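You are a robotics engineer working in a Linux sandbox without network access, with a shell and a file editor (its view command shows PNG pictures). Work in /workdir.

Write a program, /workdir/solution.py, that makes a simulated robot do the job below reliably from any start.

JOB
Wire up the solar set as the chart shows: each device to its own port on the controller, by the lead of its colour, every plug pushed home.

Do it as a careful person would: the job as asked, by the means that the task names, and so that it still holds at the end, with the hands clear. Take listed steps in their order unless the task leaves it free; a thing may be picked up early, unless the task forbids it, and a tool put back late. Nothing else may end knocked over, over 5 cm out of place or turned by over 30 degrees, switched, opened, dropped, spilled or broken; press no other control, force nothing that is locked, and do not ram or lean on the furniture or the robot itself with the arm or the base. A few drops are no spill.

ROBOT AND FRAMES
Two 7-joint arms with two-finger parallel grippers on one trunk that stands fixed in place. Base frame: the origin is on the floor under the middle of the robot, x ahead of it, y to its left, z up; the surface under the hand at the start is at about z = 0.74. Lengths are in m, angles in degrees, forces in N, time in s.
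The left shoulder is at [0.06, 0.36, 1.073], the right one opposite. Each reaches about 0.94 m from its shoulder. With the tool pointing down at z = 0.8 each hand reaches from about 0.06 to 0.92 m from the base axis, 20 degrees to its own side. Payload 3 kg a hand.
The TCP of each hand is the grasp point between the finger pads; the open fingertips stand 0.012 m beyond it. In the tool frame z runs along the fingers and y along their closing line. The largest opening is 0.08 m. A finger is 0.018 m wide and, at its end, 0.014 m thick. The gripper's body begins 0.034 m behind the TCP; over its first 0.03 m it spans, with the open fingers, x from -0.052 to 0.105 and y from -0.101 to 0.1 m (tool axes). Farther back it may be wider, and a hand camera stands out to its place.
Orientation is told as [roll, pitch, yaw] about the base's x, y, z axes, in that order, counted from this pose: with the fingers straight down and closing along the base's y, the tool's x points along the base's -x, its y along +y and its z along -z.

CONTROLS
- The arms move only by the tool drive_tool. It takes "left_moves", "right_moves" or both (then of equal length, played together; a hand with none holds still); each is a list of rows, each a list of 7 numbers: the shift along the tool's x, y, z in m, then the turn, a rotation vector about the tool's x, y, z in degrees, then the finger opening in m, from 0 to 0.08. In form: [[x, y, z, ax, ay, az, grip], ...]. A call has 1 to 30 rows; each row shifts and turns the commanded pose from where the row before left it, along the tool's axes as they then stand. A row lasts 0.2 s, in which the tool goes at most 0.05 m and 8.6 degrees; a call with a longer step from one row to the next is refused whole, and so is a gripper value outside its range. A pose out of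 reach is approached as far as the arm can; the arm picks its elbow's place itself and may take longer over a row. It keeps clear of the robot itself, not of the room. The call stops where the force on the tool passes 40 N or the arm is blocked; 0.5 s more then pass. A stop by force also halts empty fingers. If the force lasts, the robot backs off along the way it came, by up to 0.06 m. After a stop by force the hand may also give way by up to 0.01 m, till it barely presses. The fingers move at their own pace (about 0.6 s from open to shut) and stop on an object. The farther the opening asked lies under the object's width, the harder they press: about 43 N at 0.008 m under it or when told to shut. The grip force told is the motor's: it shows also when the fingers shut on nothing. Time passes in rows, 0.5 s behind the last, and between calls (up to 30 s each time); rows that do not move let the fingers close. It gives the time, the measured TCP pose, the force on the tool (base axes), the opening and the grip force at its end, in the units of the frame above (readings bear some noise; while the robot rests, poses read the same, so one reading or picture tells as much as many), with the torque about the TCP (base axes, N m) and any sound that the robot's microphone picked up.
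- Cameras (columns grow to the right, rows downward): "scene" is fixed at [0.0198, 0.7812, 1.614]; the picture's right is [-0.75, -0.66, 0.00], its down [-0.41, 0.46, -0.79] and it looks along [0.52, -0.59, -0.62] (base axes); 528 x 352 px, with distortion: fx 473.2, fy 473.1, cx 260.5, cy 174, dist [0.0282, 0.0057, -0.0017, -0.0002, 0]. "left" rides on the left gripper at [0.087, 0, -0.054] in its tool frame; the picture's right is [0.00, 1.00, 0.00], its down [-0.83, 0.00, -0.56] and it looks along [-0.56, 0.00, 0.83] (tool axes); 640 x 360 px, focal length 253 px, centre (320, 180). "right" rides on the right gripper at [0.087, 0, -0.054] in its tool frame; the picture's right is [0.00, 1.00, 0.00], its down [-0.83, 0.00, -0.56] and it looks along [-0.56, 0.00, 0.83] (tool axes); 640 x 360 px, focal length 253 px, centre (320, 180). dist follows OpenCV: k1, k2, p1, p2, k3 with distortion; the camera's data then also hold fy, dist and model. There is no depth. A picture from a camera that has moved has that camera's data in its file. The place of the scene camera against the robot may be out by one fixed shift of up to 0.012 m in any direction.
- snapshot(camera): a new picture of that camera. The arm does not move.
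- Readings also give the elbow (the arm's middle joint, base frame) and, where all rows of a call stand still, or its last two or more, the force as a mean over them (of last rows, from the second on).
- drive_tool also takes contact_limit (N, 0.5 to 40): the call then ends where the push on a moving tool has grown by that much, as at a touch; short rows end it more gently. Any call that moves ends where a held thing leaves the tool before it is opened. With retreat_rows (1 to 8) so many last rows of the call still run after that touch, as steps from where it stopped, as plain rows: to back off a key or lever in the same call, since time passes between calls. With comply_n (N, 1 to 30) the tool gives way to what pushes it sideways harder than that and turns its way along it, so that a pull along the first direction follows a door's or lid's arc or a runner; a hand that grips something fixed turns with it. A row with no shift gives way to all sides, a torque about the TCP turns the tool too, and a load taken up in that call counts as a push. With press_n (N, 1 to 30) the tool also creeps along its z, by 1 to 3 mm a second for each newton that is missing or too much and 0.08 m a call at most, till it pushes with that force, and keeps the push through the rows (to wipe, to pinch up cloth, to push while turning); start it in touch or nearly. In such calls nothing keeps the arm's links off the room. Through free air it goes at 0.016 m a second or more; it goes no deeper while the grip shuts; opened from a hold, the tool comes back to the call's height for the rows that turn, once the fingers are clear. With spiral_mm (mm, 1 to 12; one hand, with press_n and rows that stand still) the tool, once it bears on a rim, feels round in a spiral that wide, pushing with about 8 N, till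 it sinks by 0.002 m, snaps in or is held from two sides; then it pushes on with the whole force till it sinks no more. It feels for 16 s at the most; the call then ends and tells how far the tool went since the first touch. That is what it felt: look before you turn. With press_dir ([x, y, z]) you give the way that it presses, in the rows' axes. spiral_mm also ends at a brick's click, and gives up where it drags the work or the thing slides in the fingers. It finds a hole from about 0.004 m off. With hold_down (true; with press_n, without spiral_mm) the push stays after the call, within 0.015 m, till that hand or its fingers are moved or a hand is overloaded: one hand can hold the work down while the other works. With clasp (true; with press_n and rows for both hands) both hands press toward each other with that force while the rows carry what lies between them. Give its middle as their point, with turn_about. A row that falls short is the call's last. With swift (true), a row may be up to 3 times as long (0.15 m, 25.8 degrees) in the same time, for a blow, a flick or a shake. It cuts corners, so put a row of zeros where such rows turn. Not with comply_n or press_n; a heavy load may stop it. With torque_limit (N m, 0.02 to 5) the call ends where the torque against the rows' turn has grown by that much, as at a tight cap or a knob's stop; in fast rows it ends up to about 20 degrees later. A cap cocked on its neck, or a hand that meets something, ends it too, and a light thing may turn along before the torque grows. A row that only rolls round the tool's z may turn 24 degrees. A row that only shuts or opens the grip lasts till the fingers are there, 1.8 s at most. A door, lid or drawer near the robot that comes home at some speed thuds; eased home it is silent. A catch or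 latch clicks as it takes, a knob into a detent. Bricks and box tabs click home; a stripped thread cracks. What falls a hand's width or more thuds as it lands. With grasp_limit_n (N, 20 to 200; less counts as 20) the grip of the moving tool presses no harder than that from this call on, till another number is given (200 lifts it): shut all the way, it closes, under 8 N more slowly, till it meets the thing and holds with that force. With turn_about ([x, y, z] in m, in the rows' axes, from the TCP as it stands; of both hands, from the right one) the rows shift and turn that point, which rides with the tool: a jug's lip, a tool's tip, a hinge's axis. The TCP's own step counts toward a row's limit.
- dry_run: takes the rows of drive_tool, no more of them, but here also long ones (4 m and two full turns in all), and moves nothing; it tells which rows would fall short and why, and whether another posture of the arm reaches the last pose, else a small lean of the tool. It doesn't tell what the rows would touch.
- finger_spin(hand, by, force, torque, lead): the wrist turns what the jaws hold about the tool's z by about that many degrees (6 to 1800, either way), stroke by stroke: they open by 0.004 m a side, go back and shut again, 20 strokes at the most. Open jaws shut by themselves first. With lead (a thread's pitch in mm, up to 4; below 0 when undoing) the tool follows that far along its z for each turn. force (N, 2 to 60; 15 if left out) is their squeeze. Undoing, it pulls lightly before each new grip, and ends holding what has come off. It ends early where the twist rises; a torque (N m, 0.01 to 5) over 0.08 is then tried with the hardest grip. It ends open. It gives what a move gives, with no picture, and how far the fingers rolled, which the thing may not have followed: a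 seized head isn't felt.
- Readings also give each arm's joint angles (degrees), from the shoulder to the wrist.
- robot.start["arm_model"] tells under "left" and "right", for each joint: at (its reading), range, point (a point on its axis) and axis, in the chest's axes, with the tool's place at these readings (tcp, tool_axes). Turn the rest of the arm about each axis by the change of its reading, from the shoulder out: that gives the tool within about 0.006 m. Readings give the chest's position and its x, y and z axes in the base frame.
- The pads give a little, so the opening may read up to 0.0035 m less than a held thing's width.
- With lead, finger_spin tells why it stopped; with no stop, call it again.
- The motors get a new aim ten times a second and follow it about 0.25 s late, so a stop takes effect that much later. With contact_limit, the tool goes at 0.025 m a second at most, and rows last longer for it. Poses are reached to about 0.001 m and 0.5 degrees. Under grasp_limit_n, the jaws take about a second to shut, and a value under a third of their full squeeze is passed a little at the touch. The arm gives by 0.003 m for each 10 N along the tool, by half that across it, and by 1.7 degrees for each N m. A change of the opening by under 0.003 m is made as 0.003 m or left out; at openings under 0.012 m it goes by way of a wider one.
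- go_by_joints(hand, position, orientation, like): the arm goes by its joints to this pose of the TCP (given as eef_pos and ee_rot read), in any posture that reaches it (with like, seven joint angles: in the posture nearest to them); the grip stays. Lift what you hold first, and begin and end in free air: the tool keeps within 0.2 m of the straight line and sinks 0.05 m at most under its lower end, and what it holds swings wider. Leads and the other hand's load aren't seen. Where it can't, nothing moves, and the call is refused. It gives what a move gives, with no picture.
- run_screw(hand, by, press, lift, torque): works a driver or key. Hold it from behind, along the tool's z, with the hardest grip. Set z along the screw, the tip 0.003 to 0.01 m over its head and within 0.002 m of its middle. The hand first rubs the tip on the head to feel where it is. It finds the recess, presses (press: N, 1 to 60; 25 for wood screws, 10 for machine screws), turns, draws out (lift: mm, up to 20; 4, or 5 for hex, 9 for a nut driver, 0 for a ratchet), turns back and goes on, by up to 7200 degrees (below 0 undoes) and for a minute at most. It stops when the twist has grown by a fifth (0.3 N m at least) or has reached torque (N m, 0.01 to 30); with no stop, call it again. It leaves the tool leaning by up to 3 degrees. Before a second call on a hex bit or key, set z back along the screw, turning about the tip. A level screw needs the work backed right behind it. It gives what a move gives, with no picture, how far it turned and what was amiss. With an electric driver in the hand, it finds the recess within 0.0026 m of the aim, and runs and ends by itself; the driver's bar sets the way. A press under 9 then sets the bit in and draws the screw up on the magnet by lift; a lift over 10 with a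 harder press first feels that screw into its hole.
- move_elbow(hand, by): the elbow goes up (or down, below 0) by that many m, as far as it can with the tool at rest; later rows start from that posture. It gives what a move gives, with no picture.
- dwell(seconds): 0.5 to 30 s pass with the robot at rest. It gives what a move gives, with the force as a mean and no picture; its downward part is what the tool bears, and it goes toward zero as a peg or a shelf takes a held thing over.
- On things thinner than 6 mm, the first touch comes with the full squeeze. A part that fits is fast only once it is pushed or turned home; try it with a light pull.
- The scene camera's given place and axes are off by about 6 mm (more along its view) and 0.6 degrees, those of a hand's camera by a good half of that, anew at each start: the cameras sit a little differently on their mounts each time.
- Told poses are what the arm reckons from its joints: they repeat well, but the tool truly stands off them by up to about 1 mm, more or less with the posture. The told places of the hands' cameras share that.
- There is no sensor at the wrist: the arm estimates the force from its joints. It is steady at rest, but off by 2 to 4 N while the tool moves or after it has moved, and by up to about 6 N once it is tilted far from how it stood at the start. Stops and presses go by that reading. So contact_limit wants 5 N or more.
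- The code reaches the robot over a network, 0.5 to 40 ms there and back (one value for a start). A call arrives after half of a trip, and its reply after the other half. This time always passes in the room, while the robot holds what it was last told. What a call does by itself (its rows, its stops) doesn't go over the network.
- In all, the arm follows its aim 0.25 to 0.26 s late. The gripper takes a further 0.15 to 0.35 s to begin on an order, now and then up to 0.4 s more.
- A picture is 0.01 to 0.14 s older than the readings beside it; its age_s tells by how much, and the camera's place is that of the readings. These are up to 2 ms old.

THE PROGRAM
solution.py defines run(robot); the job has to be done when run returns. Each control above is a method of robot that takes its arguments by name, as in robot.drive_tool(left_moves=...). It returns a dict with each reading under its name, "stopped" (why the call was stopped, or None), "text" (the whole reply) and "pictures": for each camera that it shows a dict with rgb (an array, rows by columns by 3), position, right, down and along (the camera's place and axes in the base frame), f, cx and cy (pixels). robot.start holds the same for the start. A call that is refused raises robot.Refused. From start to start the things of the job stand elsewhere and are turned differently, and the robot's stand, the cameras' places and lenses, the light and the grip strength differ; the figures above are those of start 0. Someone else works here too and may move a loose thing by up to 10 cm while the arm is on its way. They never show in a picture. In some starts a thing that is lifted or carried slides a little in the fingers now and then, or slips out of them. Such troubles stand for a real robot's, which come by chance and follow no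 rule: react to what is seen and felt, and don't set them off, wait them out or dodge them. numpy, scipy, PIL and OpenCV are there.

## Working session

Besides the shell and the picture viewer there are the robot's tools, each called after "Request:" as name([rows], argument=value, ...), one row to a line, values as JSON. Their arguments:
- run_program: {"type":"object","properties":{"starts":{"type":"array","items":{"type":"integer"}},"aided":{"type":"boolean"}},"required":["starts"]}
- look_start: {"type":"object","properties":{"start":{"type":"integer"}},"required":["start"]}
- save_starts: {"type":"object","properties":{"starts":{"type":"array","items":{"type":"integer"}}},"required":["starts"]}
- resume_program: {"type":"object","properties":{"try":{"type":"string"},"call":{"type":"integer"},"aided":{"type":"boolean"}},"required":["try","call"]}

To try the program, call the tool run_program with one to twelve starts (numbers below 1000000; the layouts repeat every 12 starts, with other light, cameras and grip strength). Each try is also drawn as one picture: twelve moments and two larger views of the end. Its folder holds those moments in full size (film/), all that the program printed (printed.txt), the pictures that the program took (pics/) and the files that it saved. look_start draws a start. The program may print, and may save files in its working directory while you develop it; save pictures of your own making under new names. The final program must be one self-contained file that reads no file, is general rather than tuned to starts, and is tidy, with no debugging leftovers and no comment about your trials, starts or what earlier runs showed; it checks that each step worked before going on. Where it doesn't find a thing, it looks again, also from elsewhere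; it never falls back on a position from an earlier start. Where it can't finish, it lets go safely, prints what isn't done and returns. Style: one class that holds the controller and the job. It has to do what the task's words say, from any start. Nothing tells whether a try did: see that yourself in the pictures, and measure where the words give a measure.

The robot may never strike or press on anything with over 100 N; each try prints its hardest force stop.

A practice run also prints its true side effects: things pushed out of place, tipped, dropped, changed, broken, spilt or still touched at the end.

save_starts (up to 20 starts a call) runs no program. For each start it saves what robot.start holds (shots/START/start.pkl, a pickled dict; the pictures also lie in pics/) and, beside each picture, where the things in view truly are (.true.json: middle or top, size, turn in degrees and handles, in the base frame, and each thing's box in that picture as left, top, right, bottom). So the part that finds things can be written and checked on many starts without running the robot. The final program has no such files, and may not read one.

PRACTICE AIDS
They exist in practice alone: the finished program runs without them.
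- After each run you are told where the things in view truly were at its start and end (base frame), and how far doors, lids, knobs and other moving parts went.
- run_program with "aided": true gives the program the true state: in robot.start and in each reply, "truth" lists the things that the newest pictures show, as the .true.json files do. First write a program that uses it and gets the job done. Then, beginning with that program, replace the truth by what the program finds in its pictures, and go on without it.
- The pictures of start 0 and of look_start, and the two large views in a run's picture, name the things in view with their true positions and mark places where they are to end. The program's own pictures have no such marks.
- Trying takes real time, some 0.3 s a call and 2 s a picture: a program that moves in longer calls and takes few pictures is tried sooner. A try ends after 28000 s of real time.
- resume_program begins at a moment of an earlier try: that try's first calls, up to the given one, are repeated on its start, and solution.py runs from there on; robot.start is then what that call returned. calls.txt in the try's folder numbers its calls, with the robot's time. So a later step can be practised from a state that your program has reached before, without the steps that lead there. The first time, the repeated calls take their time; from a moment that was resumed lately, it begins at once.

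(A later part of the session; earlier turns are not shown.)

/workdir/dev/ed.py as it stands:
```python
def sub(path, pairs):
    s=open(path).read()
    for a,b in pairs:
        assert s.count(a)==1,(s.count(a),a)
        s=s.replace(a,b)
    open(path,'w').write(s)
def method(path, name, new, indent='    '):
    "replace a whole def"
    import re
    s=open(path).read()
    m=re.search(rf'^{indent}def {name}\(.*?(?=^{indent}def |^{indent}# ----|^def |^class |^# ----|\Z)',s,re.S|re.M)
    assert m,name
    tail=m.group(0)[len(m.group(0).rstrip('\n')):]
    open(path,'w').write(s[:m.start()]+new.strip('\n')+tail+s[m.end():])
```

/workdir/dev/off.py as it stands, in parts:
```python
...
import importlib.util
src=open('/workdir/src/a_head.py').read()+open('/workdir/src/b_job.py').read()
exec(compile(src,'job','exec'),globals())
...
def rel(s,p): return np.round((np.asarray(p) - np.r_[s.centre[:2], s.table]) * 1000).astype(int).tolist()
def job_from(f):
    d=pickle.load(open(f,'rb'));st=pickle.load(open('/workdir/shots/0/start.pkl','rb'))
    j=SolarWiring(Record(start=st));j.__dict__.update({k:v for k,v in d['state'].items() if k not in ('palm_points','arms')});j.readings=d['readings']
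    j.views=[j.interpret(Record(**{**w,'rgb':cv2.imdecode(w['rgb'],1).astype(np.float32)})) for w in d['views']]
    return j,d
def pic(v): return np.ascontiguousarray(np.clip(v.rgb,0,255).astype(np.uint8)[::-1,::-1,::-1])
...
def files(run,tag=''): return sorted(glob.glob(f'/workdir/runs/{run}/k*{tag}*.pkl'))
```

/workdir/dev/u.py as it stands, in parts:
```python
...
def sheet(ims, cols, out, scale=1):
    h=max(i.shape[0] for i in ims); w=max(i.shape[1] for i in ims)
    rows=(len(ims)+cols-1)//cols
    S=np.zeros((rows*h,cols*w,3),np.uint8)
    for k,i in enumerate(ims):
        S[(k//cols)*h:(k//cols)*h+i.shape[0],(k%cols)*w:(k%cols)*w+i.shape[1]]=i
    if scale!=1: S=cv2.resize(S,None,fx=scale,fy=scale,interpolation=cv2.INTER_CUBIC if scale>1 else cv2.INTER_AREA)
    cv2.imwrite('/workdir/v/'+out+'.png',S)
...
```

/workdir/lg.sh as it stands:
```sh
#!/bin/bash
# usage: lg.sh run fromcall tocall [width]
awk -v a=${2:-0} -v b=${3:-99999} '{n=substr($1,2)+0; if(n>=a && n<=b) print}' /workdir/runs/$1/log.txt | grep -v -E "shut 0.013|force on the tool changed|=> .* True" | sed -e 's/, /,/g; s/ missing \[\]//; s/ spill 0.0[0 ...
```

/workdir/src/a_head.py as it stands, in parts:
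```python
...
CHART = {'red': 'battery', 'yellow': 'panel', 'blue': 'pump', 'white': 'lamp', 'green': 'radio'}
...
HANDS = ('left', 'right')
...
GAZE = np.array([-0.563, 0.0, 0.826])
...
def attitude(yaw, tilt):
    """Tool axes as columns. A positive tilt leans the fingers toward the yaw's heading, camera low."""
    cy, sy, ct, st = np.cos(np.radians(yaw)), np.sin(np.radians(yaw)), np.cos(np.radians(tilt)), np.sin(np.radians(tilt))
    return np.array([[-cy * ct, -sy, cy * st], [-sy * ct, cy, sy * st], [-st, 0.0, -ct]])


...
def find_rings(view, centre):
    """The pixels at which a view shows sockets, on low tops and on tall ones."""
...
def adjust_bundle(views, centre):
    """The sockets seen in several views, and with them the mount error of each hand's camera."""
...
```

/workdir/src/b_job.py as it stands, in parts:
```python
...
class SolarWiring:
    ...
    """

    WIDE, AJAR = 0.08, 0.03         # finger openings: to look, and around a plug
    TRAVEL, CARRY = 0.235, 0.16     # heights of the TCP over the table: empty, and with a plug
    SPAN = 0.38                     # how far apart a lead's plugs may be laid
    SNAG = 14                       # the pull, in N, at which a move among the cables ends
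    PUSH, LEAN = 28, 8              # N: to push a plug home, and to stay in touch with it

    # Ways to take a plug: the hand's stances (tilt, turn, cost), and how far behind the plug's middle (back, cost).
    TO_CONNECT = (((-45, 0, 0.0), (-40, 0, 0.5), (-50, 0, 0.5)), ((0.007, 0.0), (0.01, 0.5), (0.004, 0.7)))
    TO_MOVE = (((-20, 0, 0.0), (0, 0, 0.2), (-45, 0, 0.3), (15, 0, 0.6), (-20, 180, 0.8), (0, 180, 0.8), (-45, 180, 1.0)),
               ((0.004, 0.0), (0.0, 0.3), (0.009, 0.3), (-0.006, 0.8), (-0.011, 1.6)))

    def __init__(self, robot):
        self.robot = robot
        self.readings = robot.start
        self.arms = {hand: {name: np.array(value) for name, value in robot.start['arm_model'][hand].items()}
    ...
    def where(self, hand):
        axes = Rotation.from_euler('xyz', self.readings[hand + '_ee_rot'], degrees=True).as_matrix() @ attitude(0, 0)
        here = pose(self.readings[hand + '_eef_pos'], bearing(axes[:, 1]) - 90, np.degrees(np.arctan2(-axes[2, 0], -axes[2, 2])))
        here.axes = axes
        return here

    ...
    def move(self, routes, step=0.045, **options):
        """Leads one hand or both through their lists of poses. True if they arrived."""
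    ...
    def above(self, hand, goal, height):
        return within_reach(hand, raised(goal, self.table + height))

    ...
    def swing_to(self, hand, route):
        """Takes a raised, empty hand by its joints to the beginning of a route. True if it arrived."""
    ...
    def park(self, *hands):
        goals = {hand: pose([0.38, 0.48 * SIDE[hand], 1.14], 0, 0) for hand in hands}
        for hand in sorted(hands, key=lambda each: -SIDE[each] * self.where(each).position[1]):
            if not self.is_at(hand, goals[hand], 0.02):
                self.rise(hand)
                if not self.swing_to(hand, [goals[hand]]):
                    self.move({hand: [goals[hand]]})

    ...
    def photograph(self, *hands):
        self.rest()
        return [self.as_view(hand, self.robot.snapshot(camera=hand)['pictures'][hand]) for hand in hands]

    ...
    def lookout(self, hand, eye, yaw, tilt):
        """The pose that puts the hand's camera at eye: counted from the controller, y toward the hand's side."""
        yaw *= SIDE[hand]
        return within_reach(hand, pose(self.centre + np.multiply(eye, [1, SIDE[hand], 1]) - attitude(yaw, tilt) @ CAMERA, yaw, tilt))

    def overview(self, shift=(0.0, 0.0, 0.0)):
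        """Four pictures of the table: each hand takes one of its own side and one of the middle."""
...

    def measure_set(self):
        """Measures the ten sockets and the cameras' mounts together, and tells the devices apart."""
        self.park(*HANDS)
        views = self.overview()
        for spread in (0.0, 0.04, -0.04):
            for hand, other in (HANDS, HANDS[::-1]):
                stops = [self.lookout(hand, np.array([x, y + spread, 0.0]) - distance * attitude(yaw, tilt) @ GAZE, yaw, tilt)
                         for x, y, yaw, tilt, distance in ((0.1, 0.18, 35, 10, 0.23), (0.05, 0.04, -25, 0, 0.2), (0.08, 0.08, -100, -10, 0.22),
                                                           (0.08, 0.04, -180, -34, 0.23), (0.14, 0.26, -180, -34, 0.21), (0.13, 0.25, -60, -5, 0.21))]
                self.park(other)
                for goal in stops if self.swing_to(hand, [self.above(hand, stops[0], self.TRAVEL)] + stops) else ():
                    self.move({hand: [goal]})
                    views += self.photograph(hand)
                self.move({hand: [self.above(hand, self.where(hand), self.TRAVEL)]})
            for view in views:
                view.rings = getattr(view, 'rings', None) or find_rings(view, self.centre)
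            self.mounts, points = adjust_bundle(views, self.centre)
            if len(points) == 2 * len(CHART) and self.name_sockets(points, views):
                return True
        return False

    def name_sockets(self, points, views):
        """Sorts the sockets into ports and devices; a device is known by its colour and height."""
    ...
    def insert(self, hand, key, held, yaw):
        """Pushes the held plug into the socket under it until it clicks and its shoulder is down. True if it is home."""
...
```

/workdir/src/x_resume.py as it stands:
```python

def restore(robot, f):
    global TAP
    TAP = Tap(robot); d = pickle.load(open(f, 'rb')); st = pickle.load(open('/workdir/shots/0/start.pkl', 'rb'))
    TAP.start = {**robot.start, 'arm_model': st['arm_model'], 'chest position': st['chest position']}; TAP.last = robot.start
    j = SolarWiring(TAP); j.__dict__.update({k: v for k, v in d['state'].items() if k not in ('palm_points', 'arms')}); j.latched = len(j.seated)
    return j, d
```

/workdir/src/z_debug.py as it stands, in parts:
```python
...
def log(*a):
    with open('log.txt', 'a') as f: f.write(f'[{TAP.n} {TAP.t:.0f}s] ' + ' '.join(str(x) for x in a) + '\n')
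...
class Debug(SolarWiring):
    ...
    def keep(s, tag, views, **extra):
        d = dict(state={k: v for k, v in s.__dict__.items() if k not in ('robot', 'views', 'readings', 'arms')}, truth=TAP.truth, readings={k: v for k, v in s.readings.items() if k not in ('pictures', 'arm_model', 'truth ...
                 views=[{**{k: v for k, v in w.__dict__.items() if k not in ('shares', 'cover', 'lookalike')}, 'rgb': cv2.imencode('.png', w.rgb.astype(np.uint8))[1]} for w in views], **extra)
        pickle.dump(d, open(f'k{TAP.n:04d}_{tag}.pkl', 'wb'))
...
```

View /workdir/v/a.png

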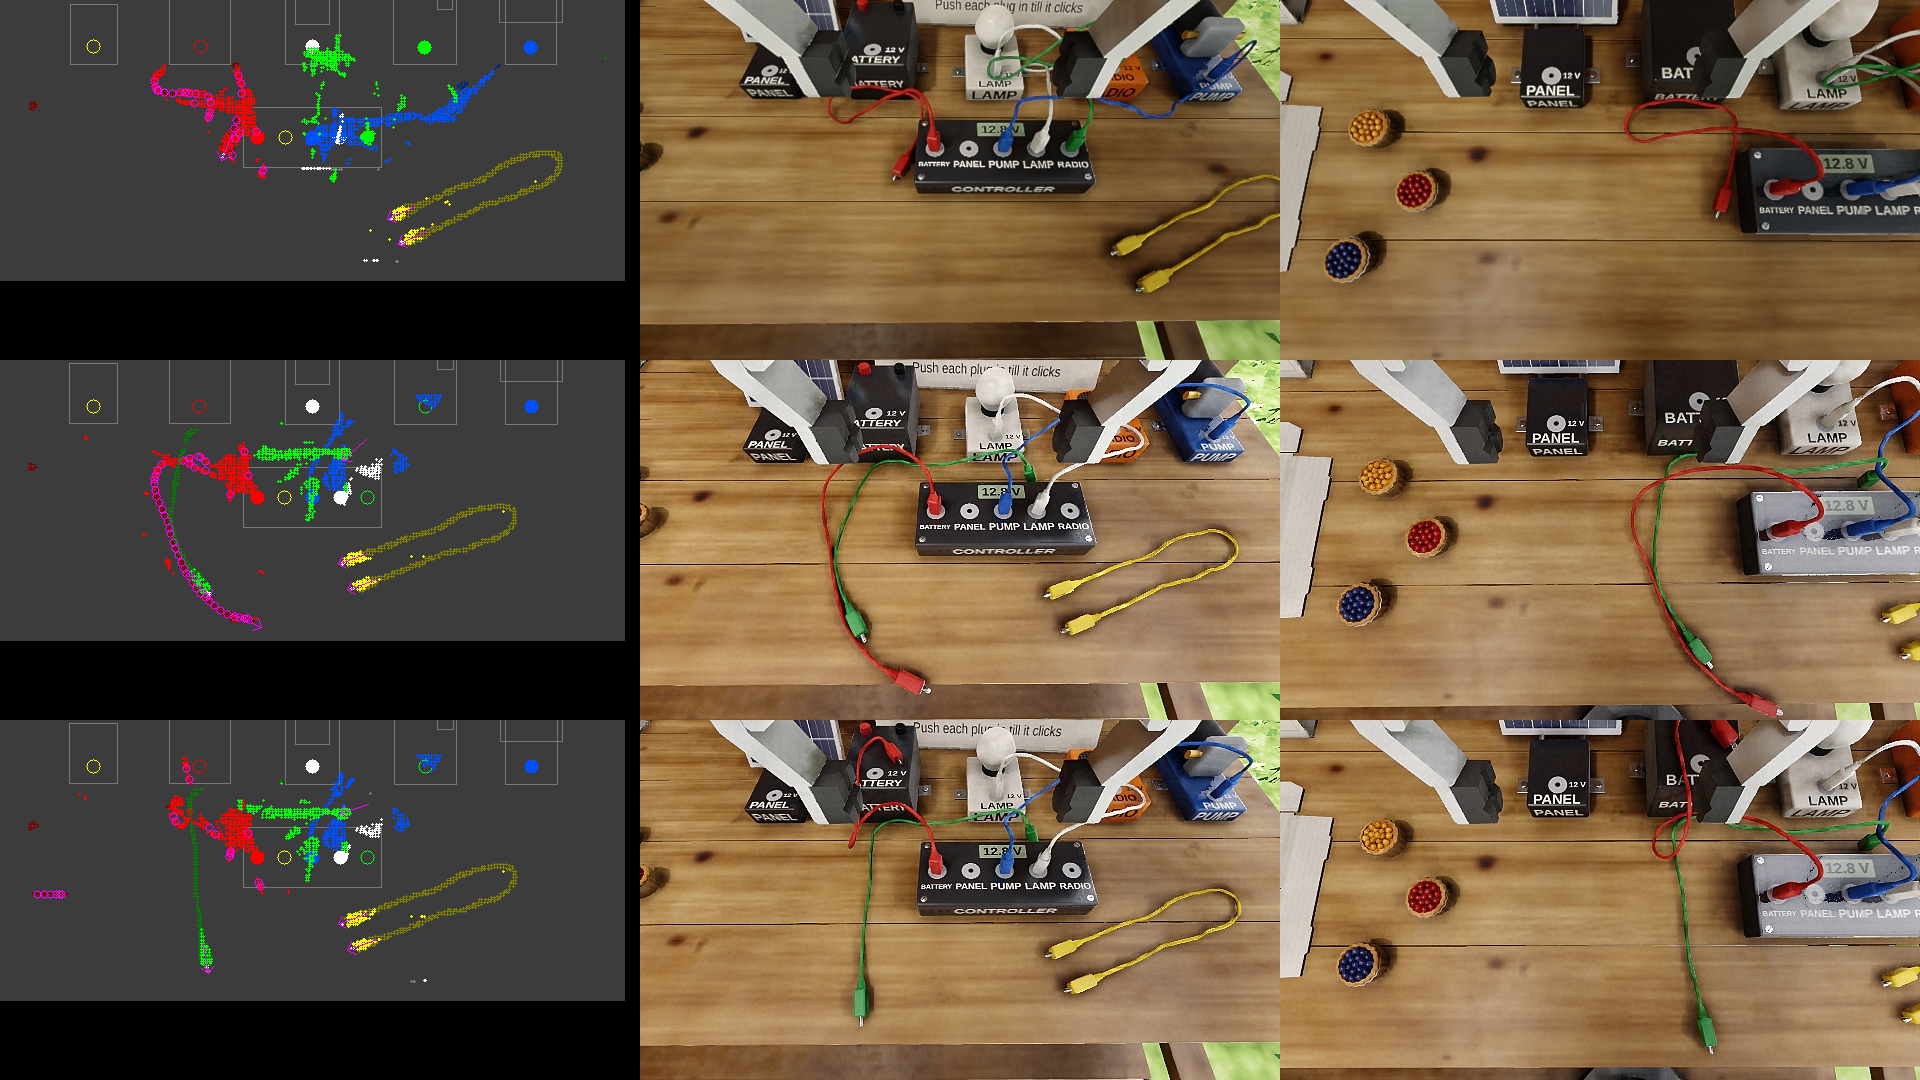

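```bash
cd /workdir && f(){ ./lg.sh 018_start$1 $2 $3 175 | grep -v -E "touches|PRESS 8|=> " | sed -e 's/went \[[^F]*F/F/; s/ true None//; s/ rot \[.*//' ; }; echo 35; f 35 90 150;  f 35 290 480; f 35 690 865
```

```text
35
[99 178s] SURVEY r[-49,168,7]@-63 r[-9,188,7]@-63 y[-104,-125,7]@56 y[-141,-101,7]@56 b[35,161,7]@-90 b[80,161,7]@-89 w[31,-165,7]@136 g[-160,74,7]@-67 g[-120,90,7]@-68
[99 178s] TRANSFER white right [31,-165,7] style (0,0,0.0,0.003) to [-80,-305,7] @-107 gcost 0.5 cost 5.4
[125 254s] SURVEY r[-48,169,7]@-63 r[-9,188,7]@-64 y[-104,-126,7]@56 y[-140,-101,7]@56 b[80,160,7]@-90 b[36,161,7]@-90 w[-79,-305,7]@-129 g[-160,74,7]@-67 g[-119,91,7]@-68
[125 254s] CONNECT ('white','device') right [-79,-305,7] style (-45,0,0.007,0.003) 0.03 gcost 1.3 cost 3.7 yaw 51->60
[137 282s] held True [6.9,0.0,10.5] fill 1.00
[147 332s] SPIRAL 11.7s depth 7.7 F [-0.6,1.5,2.7]
[148 334s] PRESS 28 rock 0.0 2.1s depth 8.1 F [-11.0,-0.9,27.9]
[149 336s] PRESS 28 rock 4.0 2.2s depth 7.9 F [-11.4,-1.8,28.1]
[150 338s] PRESS 28 rock 4.0 2.1s depth 7.1 F [-13.7,-4.2,28.8]
[292 697s] held True [9.2,0.0,11.0] fill 1.00
[303 731s] SPIRAL 4.2s depth 9.6 F [1.7,-1.4,2.3]
[303 731s] insert True depth 9.6 off [-0.0,0.2,-2.7] 19s F [1.7,-1.4,2.3]
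[316 752s] SURVEY r[-9,188,7]@-64 r[-49,168,7]@-63 y[-141,-100,7]@56 y[-105,-125,7]@56 b[98,136,7]@-27
[316 752s] TRANSFER blue left [98,136,7] style cable 0.079 to [-80,-255,7] @-82 gcost 6.1 cost 12.9
[323 776s] shut 0.0028 29.1
[325 800s] move failed left off [3.7,0.5,8.0] 0 1 goal [-90,-177,40] -82 F [3.5,-1.0,12.6] q [46,63,2,61,-2,55,-34]
[330 827s] move failed left off [-0.1,-0.6,13.0] 0 0 goal [28,166,14] -11 F [-1.1,-0.2,2.0] q [30,48,-12,94,14,39,0]
[343 848s] SURVEY r[-49,168,7]@-64 r[-9,188,7]@-63 y[-105,-125,7]@57 y[-141,-100,7]@56 b[32,138,7]@-103
[343 848s] TRANSFER blue right [32,138,7] style cable 0.178 to [20,-330,7] @-62 gcost 6.3 cost 12.1
[350 877s] shut 0.0026 28.7
[367 935s] SURVEY r[-49,168,7]@-63 r[-9,188,7]@-62 y[-104,-126,7]@55 y[-141,-101,7]@56 b[-99,-160,7]@-96
[367 935s] TRANSFER blue right [-99,-160,7] style (-45,180,-0.011,0.0055) to [-80,-255,7] @-107 gcost 7.1 cost 9.9
[382 992s] {'cl': 14} STOP stopped in row 3 (right hand): the arm was blocked (hand on something outside); the commanded pose is now the  []
[382 992s] move failed right off [-2.6,12.2,-5.7] 1 0 goal [-91,-293,51] -107 F [0.5,-1.4,0.1] q [-30,32,27,129,68,33,36]
[385 993s] {'cl': 14} STOP stopped in row 1 (right hand): the arm was blocked; the commanded pose is now the measured one []
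[385 993s] move failed right off [0.2,-0.1,-184.7] 0 0 goal [-94,-281,235] -106 F [-3.3,1.2,-0.1] q [-30,32,27,129,68,34,37]
[399 1016s] SURVEY r[-49,168,7]@-63 r[-9,188,7]@-63 y[-109,-123,7]@58 y[-141,-101,7]@56 b[-70,-184,7]@-52
[399 1016s] TRANSFER blue right [-70,-184,7] style (-45,165,-0.006,0.003) to [-105,-255,7] @-112 gcost 4.8 cost 7.9
[408 1056s] shut 0.0152 28.6
[425 1097s] SURVEY r[-49,169,7]@-63 r[-9,188,7]@-63 y[-109,-123,7]@58 y[-141,-101,7]@56 b[-101,-201,7]@88
[425 1097s] CONNECT ('blue','device') right [-101,-201,7] style (-45,0,0.007,0.003) 0.03 gcost 9.4 cost 11.5 yaw -92->-20
[437 1141s] held True [8.1,0.0,10.8] fill 0.93 spill 0.21
[438 1151s] move failed right off [-111.6,72.6,85.3] -33 -42 goal [135,-346,73] -20 F [-0.3,5.0,-2.2] q [40,33,-37,108,24,46,43]
[456 1188s] SURVEY r[-49,168,7]@-63 r[-9,188,7]@-63 y[-141,-101,7]@56 y[-109,-123,7]@59 b[-94,-147,18]@-179
[456 1188s] CONNECT ('blue','device') right [-94,-147,18] style (-45,15,0.01,0.003) 0.036 gcost 5.8 cost 7.1 yaw 16->15
[465 1215s] shut 0.0186 29.3
[465 1215s] take failed fill 1.00 spill 0.12 [0.2,-0.4,0.1]
[478 1236s] SURVEY r[-49,168,7]@-63 r[-9,188,7]@-63 y[-141,-100,7]@56 y[-109,-123,7]@58 b[-96,-146,21]@-177
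[478 1236s] CONNECT ('blue','device') right [-96,-146,21] style (-40,-15,0.01,0.0055) 0.036 gcost 8.1 cost 10.0 yaw -12->15
[690 1808s] {} STOP None ['heard: thud']
[693 1808s] SURVEY b[-14,-130,7]@-134
[693 1808s] TRANSFER blue right None style cable 0.170 to [-30,-355,7] @-95 gcost 7.0 cost 12.1
[700 1829s] shut 0.0 22.1
[713 1846s] SURVEY b[-60,-202,14]@179
[713 1846s] CONNECT ('blue','device') right [-60,-202,14] style (-45,15,0.007,0.003) 0.036 gcost 8.2 cost 9.8 yaw 14->15
[725 1871s] held True [10.4,0.0,8.6] fill 1.00 spill 0.11
[735 1921s] SPIRAL 17.1s depth 1.4 F [-1.2,6.9,7.5]
[745 1956s] SPIRAL 17.1s depth 0.5 F [-1.2,3.1,5.5]
[755 1991s] SPIRAL 17.1s depth 1.4 F [0.7,5.1,7.8]
[765 2027s] SPIRAL 17.1s depth 0.1 F [0.8,4.3,7.4]
[766 2028s] insert False depth -7.4 off [-1.7,-6.9,6.3] 141s F [-0.3,-0.3,-0.4]
[784 2073s] SURVEY b[-64,-206,12]@-172
[784 2073s] CONNECT ('blue','device') right [-64,-206,12] style (-50,-15,0.01,0.003) 0.036 gcost 2.8 cost 6.0 yaw -7->-50
[793 2094s] shut 0.0168 28.8
[793 2094s] take failed fill 1.00 [1.0,0.7,0.3]
[806 2116s] SURVEY b[-66,-202,13]@171
[806 2116s] CONNECT ('blue','device') right [-66,-202,13] style (-45,-15,0.007,0.003) 0.036 gcost 3.5 cost 7.2 yaw -24->-50
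[815 2136s] shut 0.0172 28.4
[815 2136s] take failed fill 1.00 [0.6,0.3,0.2]
[828 2157s] SURVEY b[-68,-199,13]@155
[828 2157s] CONNECT ('blue','device') right [-68,-199,13] style (-45,-15,0.007,0.003) 0.036 gcost 4.4 cost 7.7 yaw -40->-50
[840 2181s] held True [10.3,0.0,9.8] fill 1.00
[850 2220s] SPIRAL 5.8s depth 10.0 F [-2.5,1.2,2.3]
[850 2220s] insert True depth 10.0 off [2.6,-1.3,-6.3] 21s F [-2.5,1.2,2.3]
[863 2241s] SURVEY 
```

```bash
cd /workdir && cat > lg.sh <<'E'
#!/bin/bash
# usage: lg.sh run fromcall tocall [width]
awk -v a=${2:-0} -v b=${3:-99999} '{n=substr($1,2)+0; if(n>=a && n<=b) print}' /workdir/runs/$1/log.txt | grep -v -E "shut 0.013[0-5]|force on the tool changed|=> |PRESS 8" | sed -E -e 's/, /,/g; s/ missing \[\]//; s/ spill 0.0[0-9]//; s/ open 0.013[0-9]//; s/drive_tool //; s/    */ /; s/contact_limit/cl/; s/ it sank and bears again.*//; s/went \[[^]]*\]+.?\]? //; s/ true None//; s/ rot \[[^]]*\]//; s/; the commanded.*//; s/^\[([0-9]+) [0-9]+s\]/\1/; s/ q \[.*//' | cut -c1-${4:-170}
E
./lg.sh 018_start35 145 162; echo; grep -h -E "PRESS 28|SPIRAL" runs/018_start*/log.txt | awk '/SPIRAL/{if(s)print s; s=""; d=$0; sub(/.*depth /,"",d); sub(/ .*/,"",d); if($0!~/snap/) s="jam " d} /PRESS/{d=$0; sub(/.*depth /,"",d); sub(/ .*/,"",d); s=s " " d ($0~/snap/?"*":"") ($0~/passed its/?"!":"")} END{print s}' | grep -v "^ *$"; echo; ./lg.sh 018_start27 375 470
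```

```text
145 touches [0.1,0.1] 15s
147 SPIRAL 11.7s depth 7.7  F [-0.6,1.5,2.7] 
148 PRESS 28 rock 0.0 2.1s depth 8.1 F [-11.0,-0.9,27.9] 
149 PRESS 28 rock 4.0 2.2s depth 7.9 F [-11.4,-1.8,28.1] 
150 PRESS 28 rock 4.0 2.1s depth 7.1 F [-13.7,-4.2,28.8] 
151 PRESS 28 rock -4.0 2.1s depth 8.1 F [-9.2,-2.1,27.9] 
152 PRESS 28 rock -4.0 2.1s depth 9.1 F [-9.3,0.1,27.8] 
153 PRESS 28 rock -4.0 2.1s depth 11.1 F [-5.6,1.7,27.5] 
154 PRESS 28 rock -4.0 2.1s depth 10.6 F [-3.3,5.4,30.5] 
155 PRESS 28 rock 4.0 1.0s depth 10.3 F [-4.1,1.7,5.2]  the force on the tool passed its limit at 40 N (t
161 move failed right off [2.3,19.8,-0.9] 1 0 goal [156,-19,58] 60 F [-1.7,0.0,0.4]

jam 6.2 9.5*
jam 5.3 9.9*
jam 5.7 10.2*
jam 8.8 9.0 10.0*
jam 5.3 6.5 9.4*
jam 5.5 9.9*
jam 0.3
jam 0.2
jam 3.0 3.1 3.3 3.9 4.3 4.4 4.2 4.8 4.7 4.6
jam 1.6
jam 3.3 3.3 3.5 4.5 4.9 4.7 4.4 4.5 4.5 4.8
jam 7.4 7.6 10.8*
jam 5.1 10.2*
jam 9.2 9.6*
jam 4.8 5.5 6.2 5.5 6.5 8.0 9.1 14.0 19.4 19.1
jam 6.7 7.0 6.7 6.5 6.8 7.1 7.3 7.5!
jam 5.6 10.1*
jam 5.8 6.6 9.6*
jam 5.4 6.2 9.4*
jam 6.6 9.6*
jam 6.3 7.7 9.2*
jam 15.3 15.4 15.2 14.9 15.0 15.4 15.6 15.8 15.4 15.1
jam -0.1
jam 0.1
jam 5.9 6.2 9.2*
jam 5.3 9.6*
jam 5.8 6.8 9.8*
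jam 7.7 8.1 7.9 7.1 8.1 9.1 11.1 10.6 10.3!
jam 8.6 8.8 8.8*
jam 1.4
jam 0.5
jam 1.4
jam 0.1

375 move failed left off [127.0,-212.3,-128.4] -276 0 goal [-107,295,235] 267 F [-2.1,-0.8,-4.2]
378 move failed left off [-1.0,0.6,-50.4] -360 0 goal [20,83,160] 351 F [-1.6,0.5,-4.6]
381 {'cl': 14} STOP None ['heard: pop']
395 SURVEY r[-28,133,7]@168 y[-116,-128,7]@95 y[-160,-132,7]@94
395 RESEAT ('red','port') 6 7
402 shut 0.0 32.1
405 after 6 6
415 SURVEY r[15,80,45]@144 r[-28,133,7]@168 y[-116,-129,7]@94 y[-160,-132,7]@95
415 TRANSFER red left [15,80,45] style (15,0,-0.006,0.003) to [-80,245,7] @144 gcost 3.9 cost 9.4
424 shut 0.0129 40.8
441 SURVEY r[-37,138,7]@162 r[-66,230,7]@116 y[-160,-132,7]@94 y[-116,-128,7]@94
441 CONNECT ('red','port') left [-66,230,7] style (-40,0,0.007,0.003) 0.03 gcost 0.6 cost 3.1 yaw -64->-50
450 shut 0.0186 41.1
450 take failed fill 0.99 [0.1,-0.6,-0.0]
463 SURVEY r[-37,138,7]@162 r[-65,230,7]@116 y[-116,-129,7]@94 y[-160,-132,7]@94
463 CONNECT ('red','port') left [-65,230,7] style (-40,28,0.007,0.003) 0.041 gcost 4.1 cost 6.5 yaw -36->-45
```

```bash
cd /workdir && ./lg.sh 018_start35 155 182; echo; ./lg.sh 018_start27 362 382; echo; grep -n -E "heard|UNSEATED|RESEAT" runs/018_start*/log.txt | cut -c1-150; ls runs/018_start35/*.jpg runs/018_start27/*.jpg; ./lg.sh 018_start29 180 215
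```

```text
155 PRESS 28 rock 4.0 1.0s depth 10.3 F [-4.1,1.7,5.2]  the force on the tool passed its limit at 40 N (t
161 move failed right off [2.3,19.8,-0.9] 1 0 goal [156,-19,58] 60 F [-1.7,0.0,0.4]
166 touches [-1.8,-1.7] 13s
168 SPIRAL 6.2s depth 8.6  F [-0.2,2.3,4.0] 
169 PRESS 28 rock 0.0 2.1s depth 8.8 F [-9.5,-0.7,27.2] 
170 PRESS 28 rock 4.0 2.3s depth 8.8 : snap F [-12.3,-4.2,28.2] 
171 insert True depth 8.7 off [-1.5,-3.2,-10.5] 75s F [-4.5,-4.6,8.0]

367 SURVEY r[-27,132,7]@170 y[-116,-129,7]@94 y[-160,-132,7]@95
367 TRANSFER red left [-27,132,7] style cable 0.239 to [-105,345,7] @87 gcost 5.1 cost 9.7
374 shut 0.0023 41.0
375 move failed left off [127.0,-212.3,-128.4] -276 0 goal [-107,295,235] 267 F [-2.1,-0.8,-4.2]
378 move failed left off [-1.0,0.6,-50.4] -360 0 goal [20,83,160] 351 F [-1.6,0.5,-4.6]
381 {'cl': 14} STOP None ['heard: pop']

runs/018_start27/log.txt:76:[381 917s]     drive_tool {'contact_limit': 14} STOP None ['heard: pop']
runs/018_start27/log.txt:79:[395 937s] RESEAT ('red', 'port') 6 7
runs/018_start35/log.txt:148:[690 1808s]     drive_tool {} STOP None ['heard: thud']
runs/018_start27/x0377_snag.jpg
runs/018_start27/x0380_snag.jpg
runs/018_start35/x0163_snag.jpg
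runs/018_start35/x0327_snag.jpg
runs/018_start35/x0384_snag.jpg
runs/018_start35/x0387_snag.jpg
runs/018_start35/x0440_snag.jpg
183 held True [6.9,0.0,12.9] fill 1.00
192 touches [3.3,3.5] 14s
194 SPIRAL 17.3s depth 4.8  F [-2.1,-8.4,5.1] 
195 PRESS 28 rock 0.0 2.1s depth 5.5 F [-9.2,-5.8,27.6] 
196 PRESS 28 rock 4.0 2.1s depth 6.2 F [-12.9,-5.2,27.8] 
197 PRESS 28 rock 4.0 2.1s depth 5.5 F [-11.1,-2.1,27.4] 
198 PRESS 28 rock -4.0 2.1s depth 6.5 F [-10.5,-4.7,28.2] 
199 PRESS 28 rock -4.0 2.2s depth 8.0 F [-9.0,-4.6,27.3] 
200 PRESS 28 rock -4.0 2.1s depth 9.1 F [-5.2,-7.6,25.8] 
201 PRESS 28 rock -4.0 2.1s depth 14.0 F [-5.6,-8.0,28.2] 
202 PRESS 28 rock 4.0 2.1s depth 19.4 F [-8.3,-5.3,25.6] 
203 PRESS 28 rock 4.0 2.1s depth 19.1 F [-15.5,-5.3,28.2] 
209 move failed right off [-0.1,3.5,0.0] 0 1 goal [123,-170,65] -60 F [2.8,1.0,-2.4]
214 touches [-8.7,-9.2] 15s
```

```bash
cd /workdir && python3 - <<'E'
import sys;sys.path.insert(0,'/workdir/dev')
from ed import *
B='/workdir/src/b_job.py'
method(B,'measure_set','''
    def tour(self, height, spread=0.0):
        """Twelve pictures of the controller and the devices from all sides, with the hands at least so high."""
        views = []
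        for hand, other in (HANDS, HANDS[::-1]):
            stops = [self.lookout(hand, np.array([x, y + spread, 0.0]) - distance * attitude(yaw, tilt) @ GAZE, yaw, tilt)
                     for x, y, yaw, tilt, distance in self.TOUR]
            stops = [self.above(hand, goal, height) for goal in stops]
            self.park(other)
            for goal in stops if self.swing_to(hand, [self.above(hand, stops[0], self.TRAVEL)] + stops) else ():
                self.move({hand: [goal]})
                views += self.photograph(hand)
            self.move({hand: [self.above(hand, self.where(hand), self.TRAVEL)]})
        return views

    def measure_set(self):
        """Measures the ten sockets and the cameras' mounts together, and tells the devices apart."""
        self.park(*HANDS)
        views = self.overview()
        for spread in (0.0, 0.04, -0.04):
            views += self.tour(0.0, spread)
            for view in views:
                view.rings = getattr(view, 'rings', None) or find_rings(view, self.centre)
            self.mounts, points = adjust_bundle(views, self.centre)
            if len(points) == 2 * len(CHART) and self.name_sockets(points, views):
                return True
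        return False
''')
sub(B,[("""    # Ways to take a plug:""","""    # The stops of a tour: the point looked at (x, y from the controller), the hand's yaw and tilt, the camera's distance.
    TOUR = ((0.1, 0.18, 35, 10, 0.23), (0.05, 0.04, -25, 0, 0.2), (0.08, 0.08, -100, -10, 0.22),
            (0.08, 0.04, -180, -34, 0.23), (0.14, 0.26, -180, -34, 0.21), (0.13, 0.25, -60, -5, 0.21))

    # Ways to take a plug:""")])
sub('/workdir/src/z_debug.py',[("if k not in ('shares', 'cover', 'lookalike')}","if k not in ('shares', 'cover', 'lookalike', 'foreign')}")])
E
cat src/a_head.py src/b_job.py src/z_debug.py src/x_resume.py > solution.py; cat >> solution.py <<'E'
def run(robot):
    t = round(robot.start['t'])
    f = min((('018_start32/k0296', 676), ('018_start26/k0415', 1046), ('018_start27/k0367', 862), ('018_start35/k0693', 1808)), key=lambda e: abs(e[1] - t))[0]
    j, d = restore(robot, f'/workdir/runs/{f}_survey.pkl')
    try:
        V = j.overview(); T = {}
        for t in TAP.truth: T[str(t)] = t
        V += j.tour(j.TRAVEL); V += j.overview((0.11, 0.02, 0.02))
        s = TAP.snapshot(camera='scene'); TAP.truth = list(T.values()) + [t for t in s['truth'] if str(t) not in T]
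        j.keep('tour', V); log(f, len(V))
    except Exception: log(traceback.format_exc())
    print(open('log.txt').read())
E
grep -h "^\[367 \|^\[415 \|^\[296 " runs/018_start27/log.txt | head -1 | cut -c1-30
```

```text
[296 711s] SURVEY r[-11, 155, 
```

Request:
resume_program(try="018_start32", call=296, aided=true)

```text
start 32: the program ran to its end; ended at 745 s after 61 calls; force stops 0; side effects: none; picture: runs/019_start32/film.png
truly, at the start (base frame, m): red lead middle [0.554, 0.069, 0.743]; red plug middle [0.51, -0.074, 0.747], turned 101.0 degrees; red plug middle [0.554, -0.08, 0.747], turned 100.0 degrees; yellow lead middle [0.61, -0.396, 0.743]; yellow plug middle [0.537, -0.265, 0.747], turned 111.0 degrees; yellow plug middle [0.578, -0.249, 0.747], turned 98.0 degrees; blue lead middle [0.67, 0.193, 0.744]; blue plug middle [0.683, 0.05, 0.747], turned 1.0 degrees; blue plug middle [0.732, 0.051, 0.747], turned 107.0 degrees; white lead middle [0.719, -0.519, 0.743]; white plug middle [0.665, -0.379, 0.747], turned 100.0 degrees; white plug middle [0.708, -0.369, 0.747], turned 106.0 degrees; green lead middle [0.603, 0.155, 0.744]; green plug middle [0.559, 0.01, 0.747], turned 103.0 degrees; green plug middle [0.657, 0.011, 0.747], turned 43.0 degrees; lingonberry tartlet middle [0.675, 0.33, 0.752], turned -43.0 degrees
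truly, at the end (base frame, m): red lead middle [0.772, -0.004, 0.804]; red plug middle [0.854, -0.025, 0.818], turned -147.0 degrees; red plug middle [0.675, -0.092, 0.792], turned 166.0 degrees; yellow lead middle [0.61, -0.395, 0.743]; yellow plug middle [0.537, -0.264, 0.747], turned 116.0 degrees; yellow plug middle [0.578, -0.249, 0.747], turned 106.0 degrees; blue lead middle [0.798, -0.322, 0.819]; blue plug middle [0.675, -0.18, 0.792], turned -179.0 degrees; blue plug middle [0.82, -0.53, 0.782], turned -70.0 degrees; white lead middle [0.778, -0.295, 0.811]; white plug middle [0.675, -0.224, 0.792], turned -24.0 degrees; white plug middle [0.82, -0.18, 0.784], turned -60.0 degrees; green lead middle [0.712, -0.052, 0.763]; green plug middle [0.519, -0.009, 0.747], turned 106.0 degrees; green plug middle [0.745, -0.228, 0.763], turned -93.0 degrees
truly, parts that move: pie box left front ear turns from 90 (shut) to 0 (open) degrees: -0 at the start, -0 to -0 on the way, -0 at the end
[61 745s] 018_start32/k0296 20
```

Request:
resume_program(try="018_start26", call=415, aided=true)

```text
start 26: the program ran to its end; ended at 1116 s after 61 calls; force stops 0; side effects: none; picture: runs/020_start26/film.png
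truly, at the start (base frame, m): red lead middle [0.578, 0.065, 0.743]; red plug middle [0.486, -0.054, 0.747], turned -174.0 degrees; red plug middle [0.525, -0.075, 0.747], turned 62.0 degrees; yellow lead middle [0.545, -0.421, 0.743]; yellow plug middle [0.466, -0.294, 0.747], turned 114.0 degrees; yellow plug middle [0.506, -0.277, 0.747], turned 101.0 degrees; blue lead middle [0.648, 0.183, 0.744]; blue plug middle [0.637, 0.035, 0.747], turned -86.0 degrees; blue plug middle [0.681, 0.036, 0.747], turned 99.0 degrees; white lead middle [0.683, -0.488, 0.743]; white plug middle [0.598, -0.365, 0.747], turned 114.0 degrees; white plug middle [0.637, -0.345, 0.747], turned 119.0 degrees; green lead middle [0.564, 0.185, 0.743]; green plug middle [0.516, 0.045, 0.747], turned -114.0 degrees; green plug middle [0.562, 0.034, 0.747], turned -96.0 degrees; lingonberry tartlet middle [0.625, 0.38, 0.752], turned -43.0 degrees
truly, at the end (base frame, m): red lead middle [0.694, 0.031, 0.778]; red plug middle [0.625, -0.042, 0.792], turned 79.0 degrees; red plug middle [0.617, 0.005, 0.747], turned -133.0 degrees; yellow lead middle [0.545, -0.421, 0.743]; yellow plug middle [0.466, -0.294, 0.747], turned 114.0 degrees; yellow plug middle [0.506, -0.277, 0.747], turned 101.0 degrees; blue lead middle [0.688, -0.327, 0.811]; blue plug middle [0.625, -0.131, 0.792], turned -179.0 degrees; blue plug middle [0.769, -0.479, 0.783], turned 140.0 degrees; white lead middle [0.751, -0.191, 0.802]; white plug middle [0.625, -0.174, 0.792], turned 28.0 degrees; white plug middle [0.77, -0.13, 0.785], turned -151.0 degrees; green lead middle [0.739, -0.205, 0.818]; green plug middle [0.625, -0.218, 0.793], turned -180.0 degrees; green plug middle [0.769, -0.31, 0.799], turned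 -111.0 degrees; wiring chart middle [1.027, -0.171, 0.873], turned -92.0 degrees
[61 1116s] 018_start26/k0415 20
```

```bash
cd /workdir/dev && cat > t1.py <<'E'
from off import *
j,d=job_from(files(sys.argv[1],'tour')[0])
sheet([pic(v) for v in j.views[4:16]],3,'a',0.8)
print([(t['name'],rel(j,t['centre']),t['tilt']) for t in d['truth'] if 'plug' in t['name']])
E
python3 t1.py 019_start32
```

```text
[('red plug', [179, 157, 79], 88), ('red plug', [0, 90, 53], 1), ('yellow plug', [-138, -82, 8], 90), ('yellow plug', [-97, -67, 8], 90), ('blue plug', [0, 2, 53], 0), ('blue plug', [145, -348, 43], 1), ('white plug', [0, -42, 53], 0), ('white plug', [145, 2, 45], 0), ('green plug', [-156, 173, 8], 90), ('green plug', [70, -46, 24], 26)]
```

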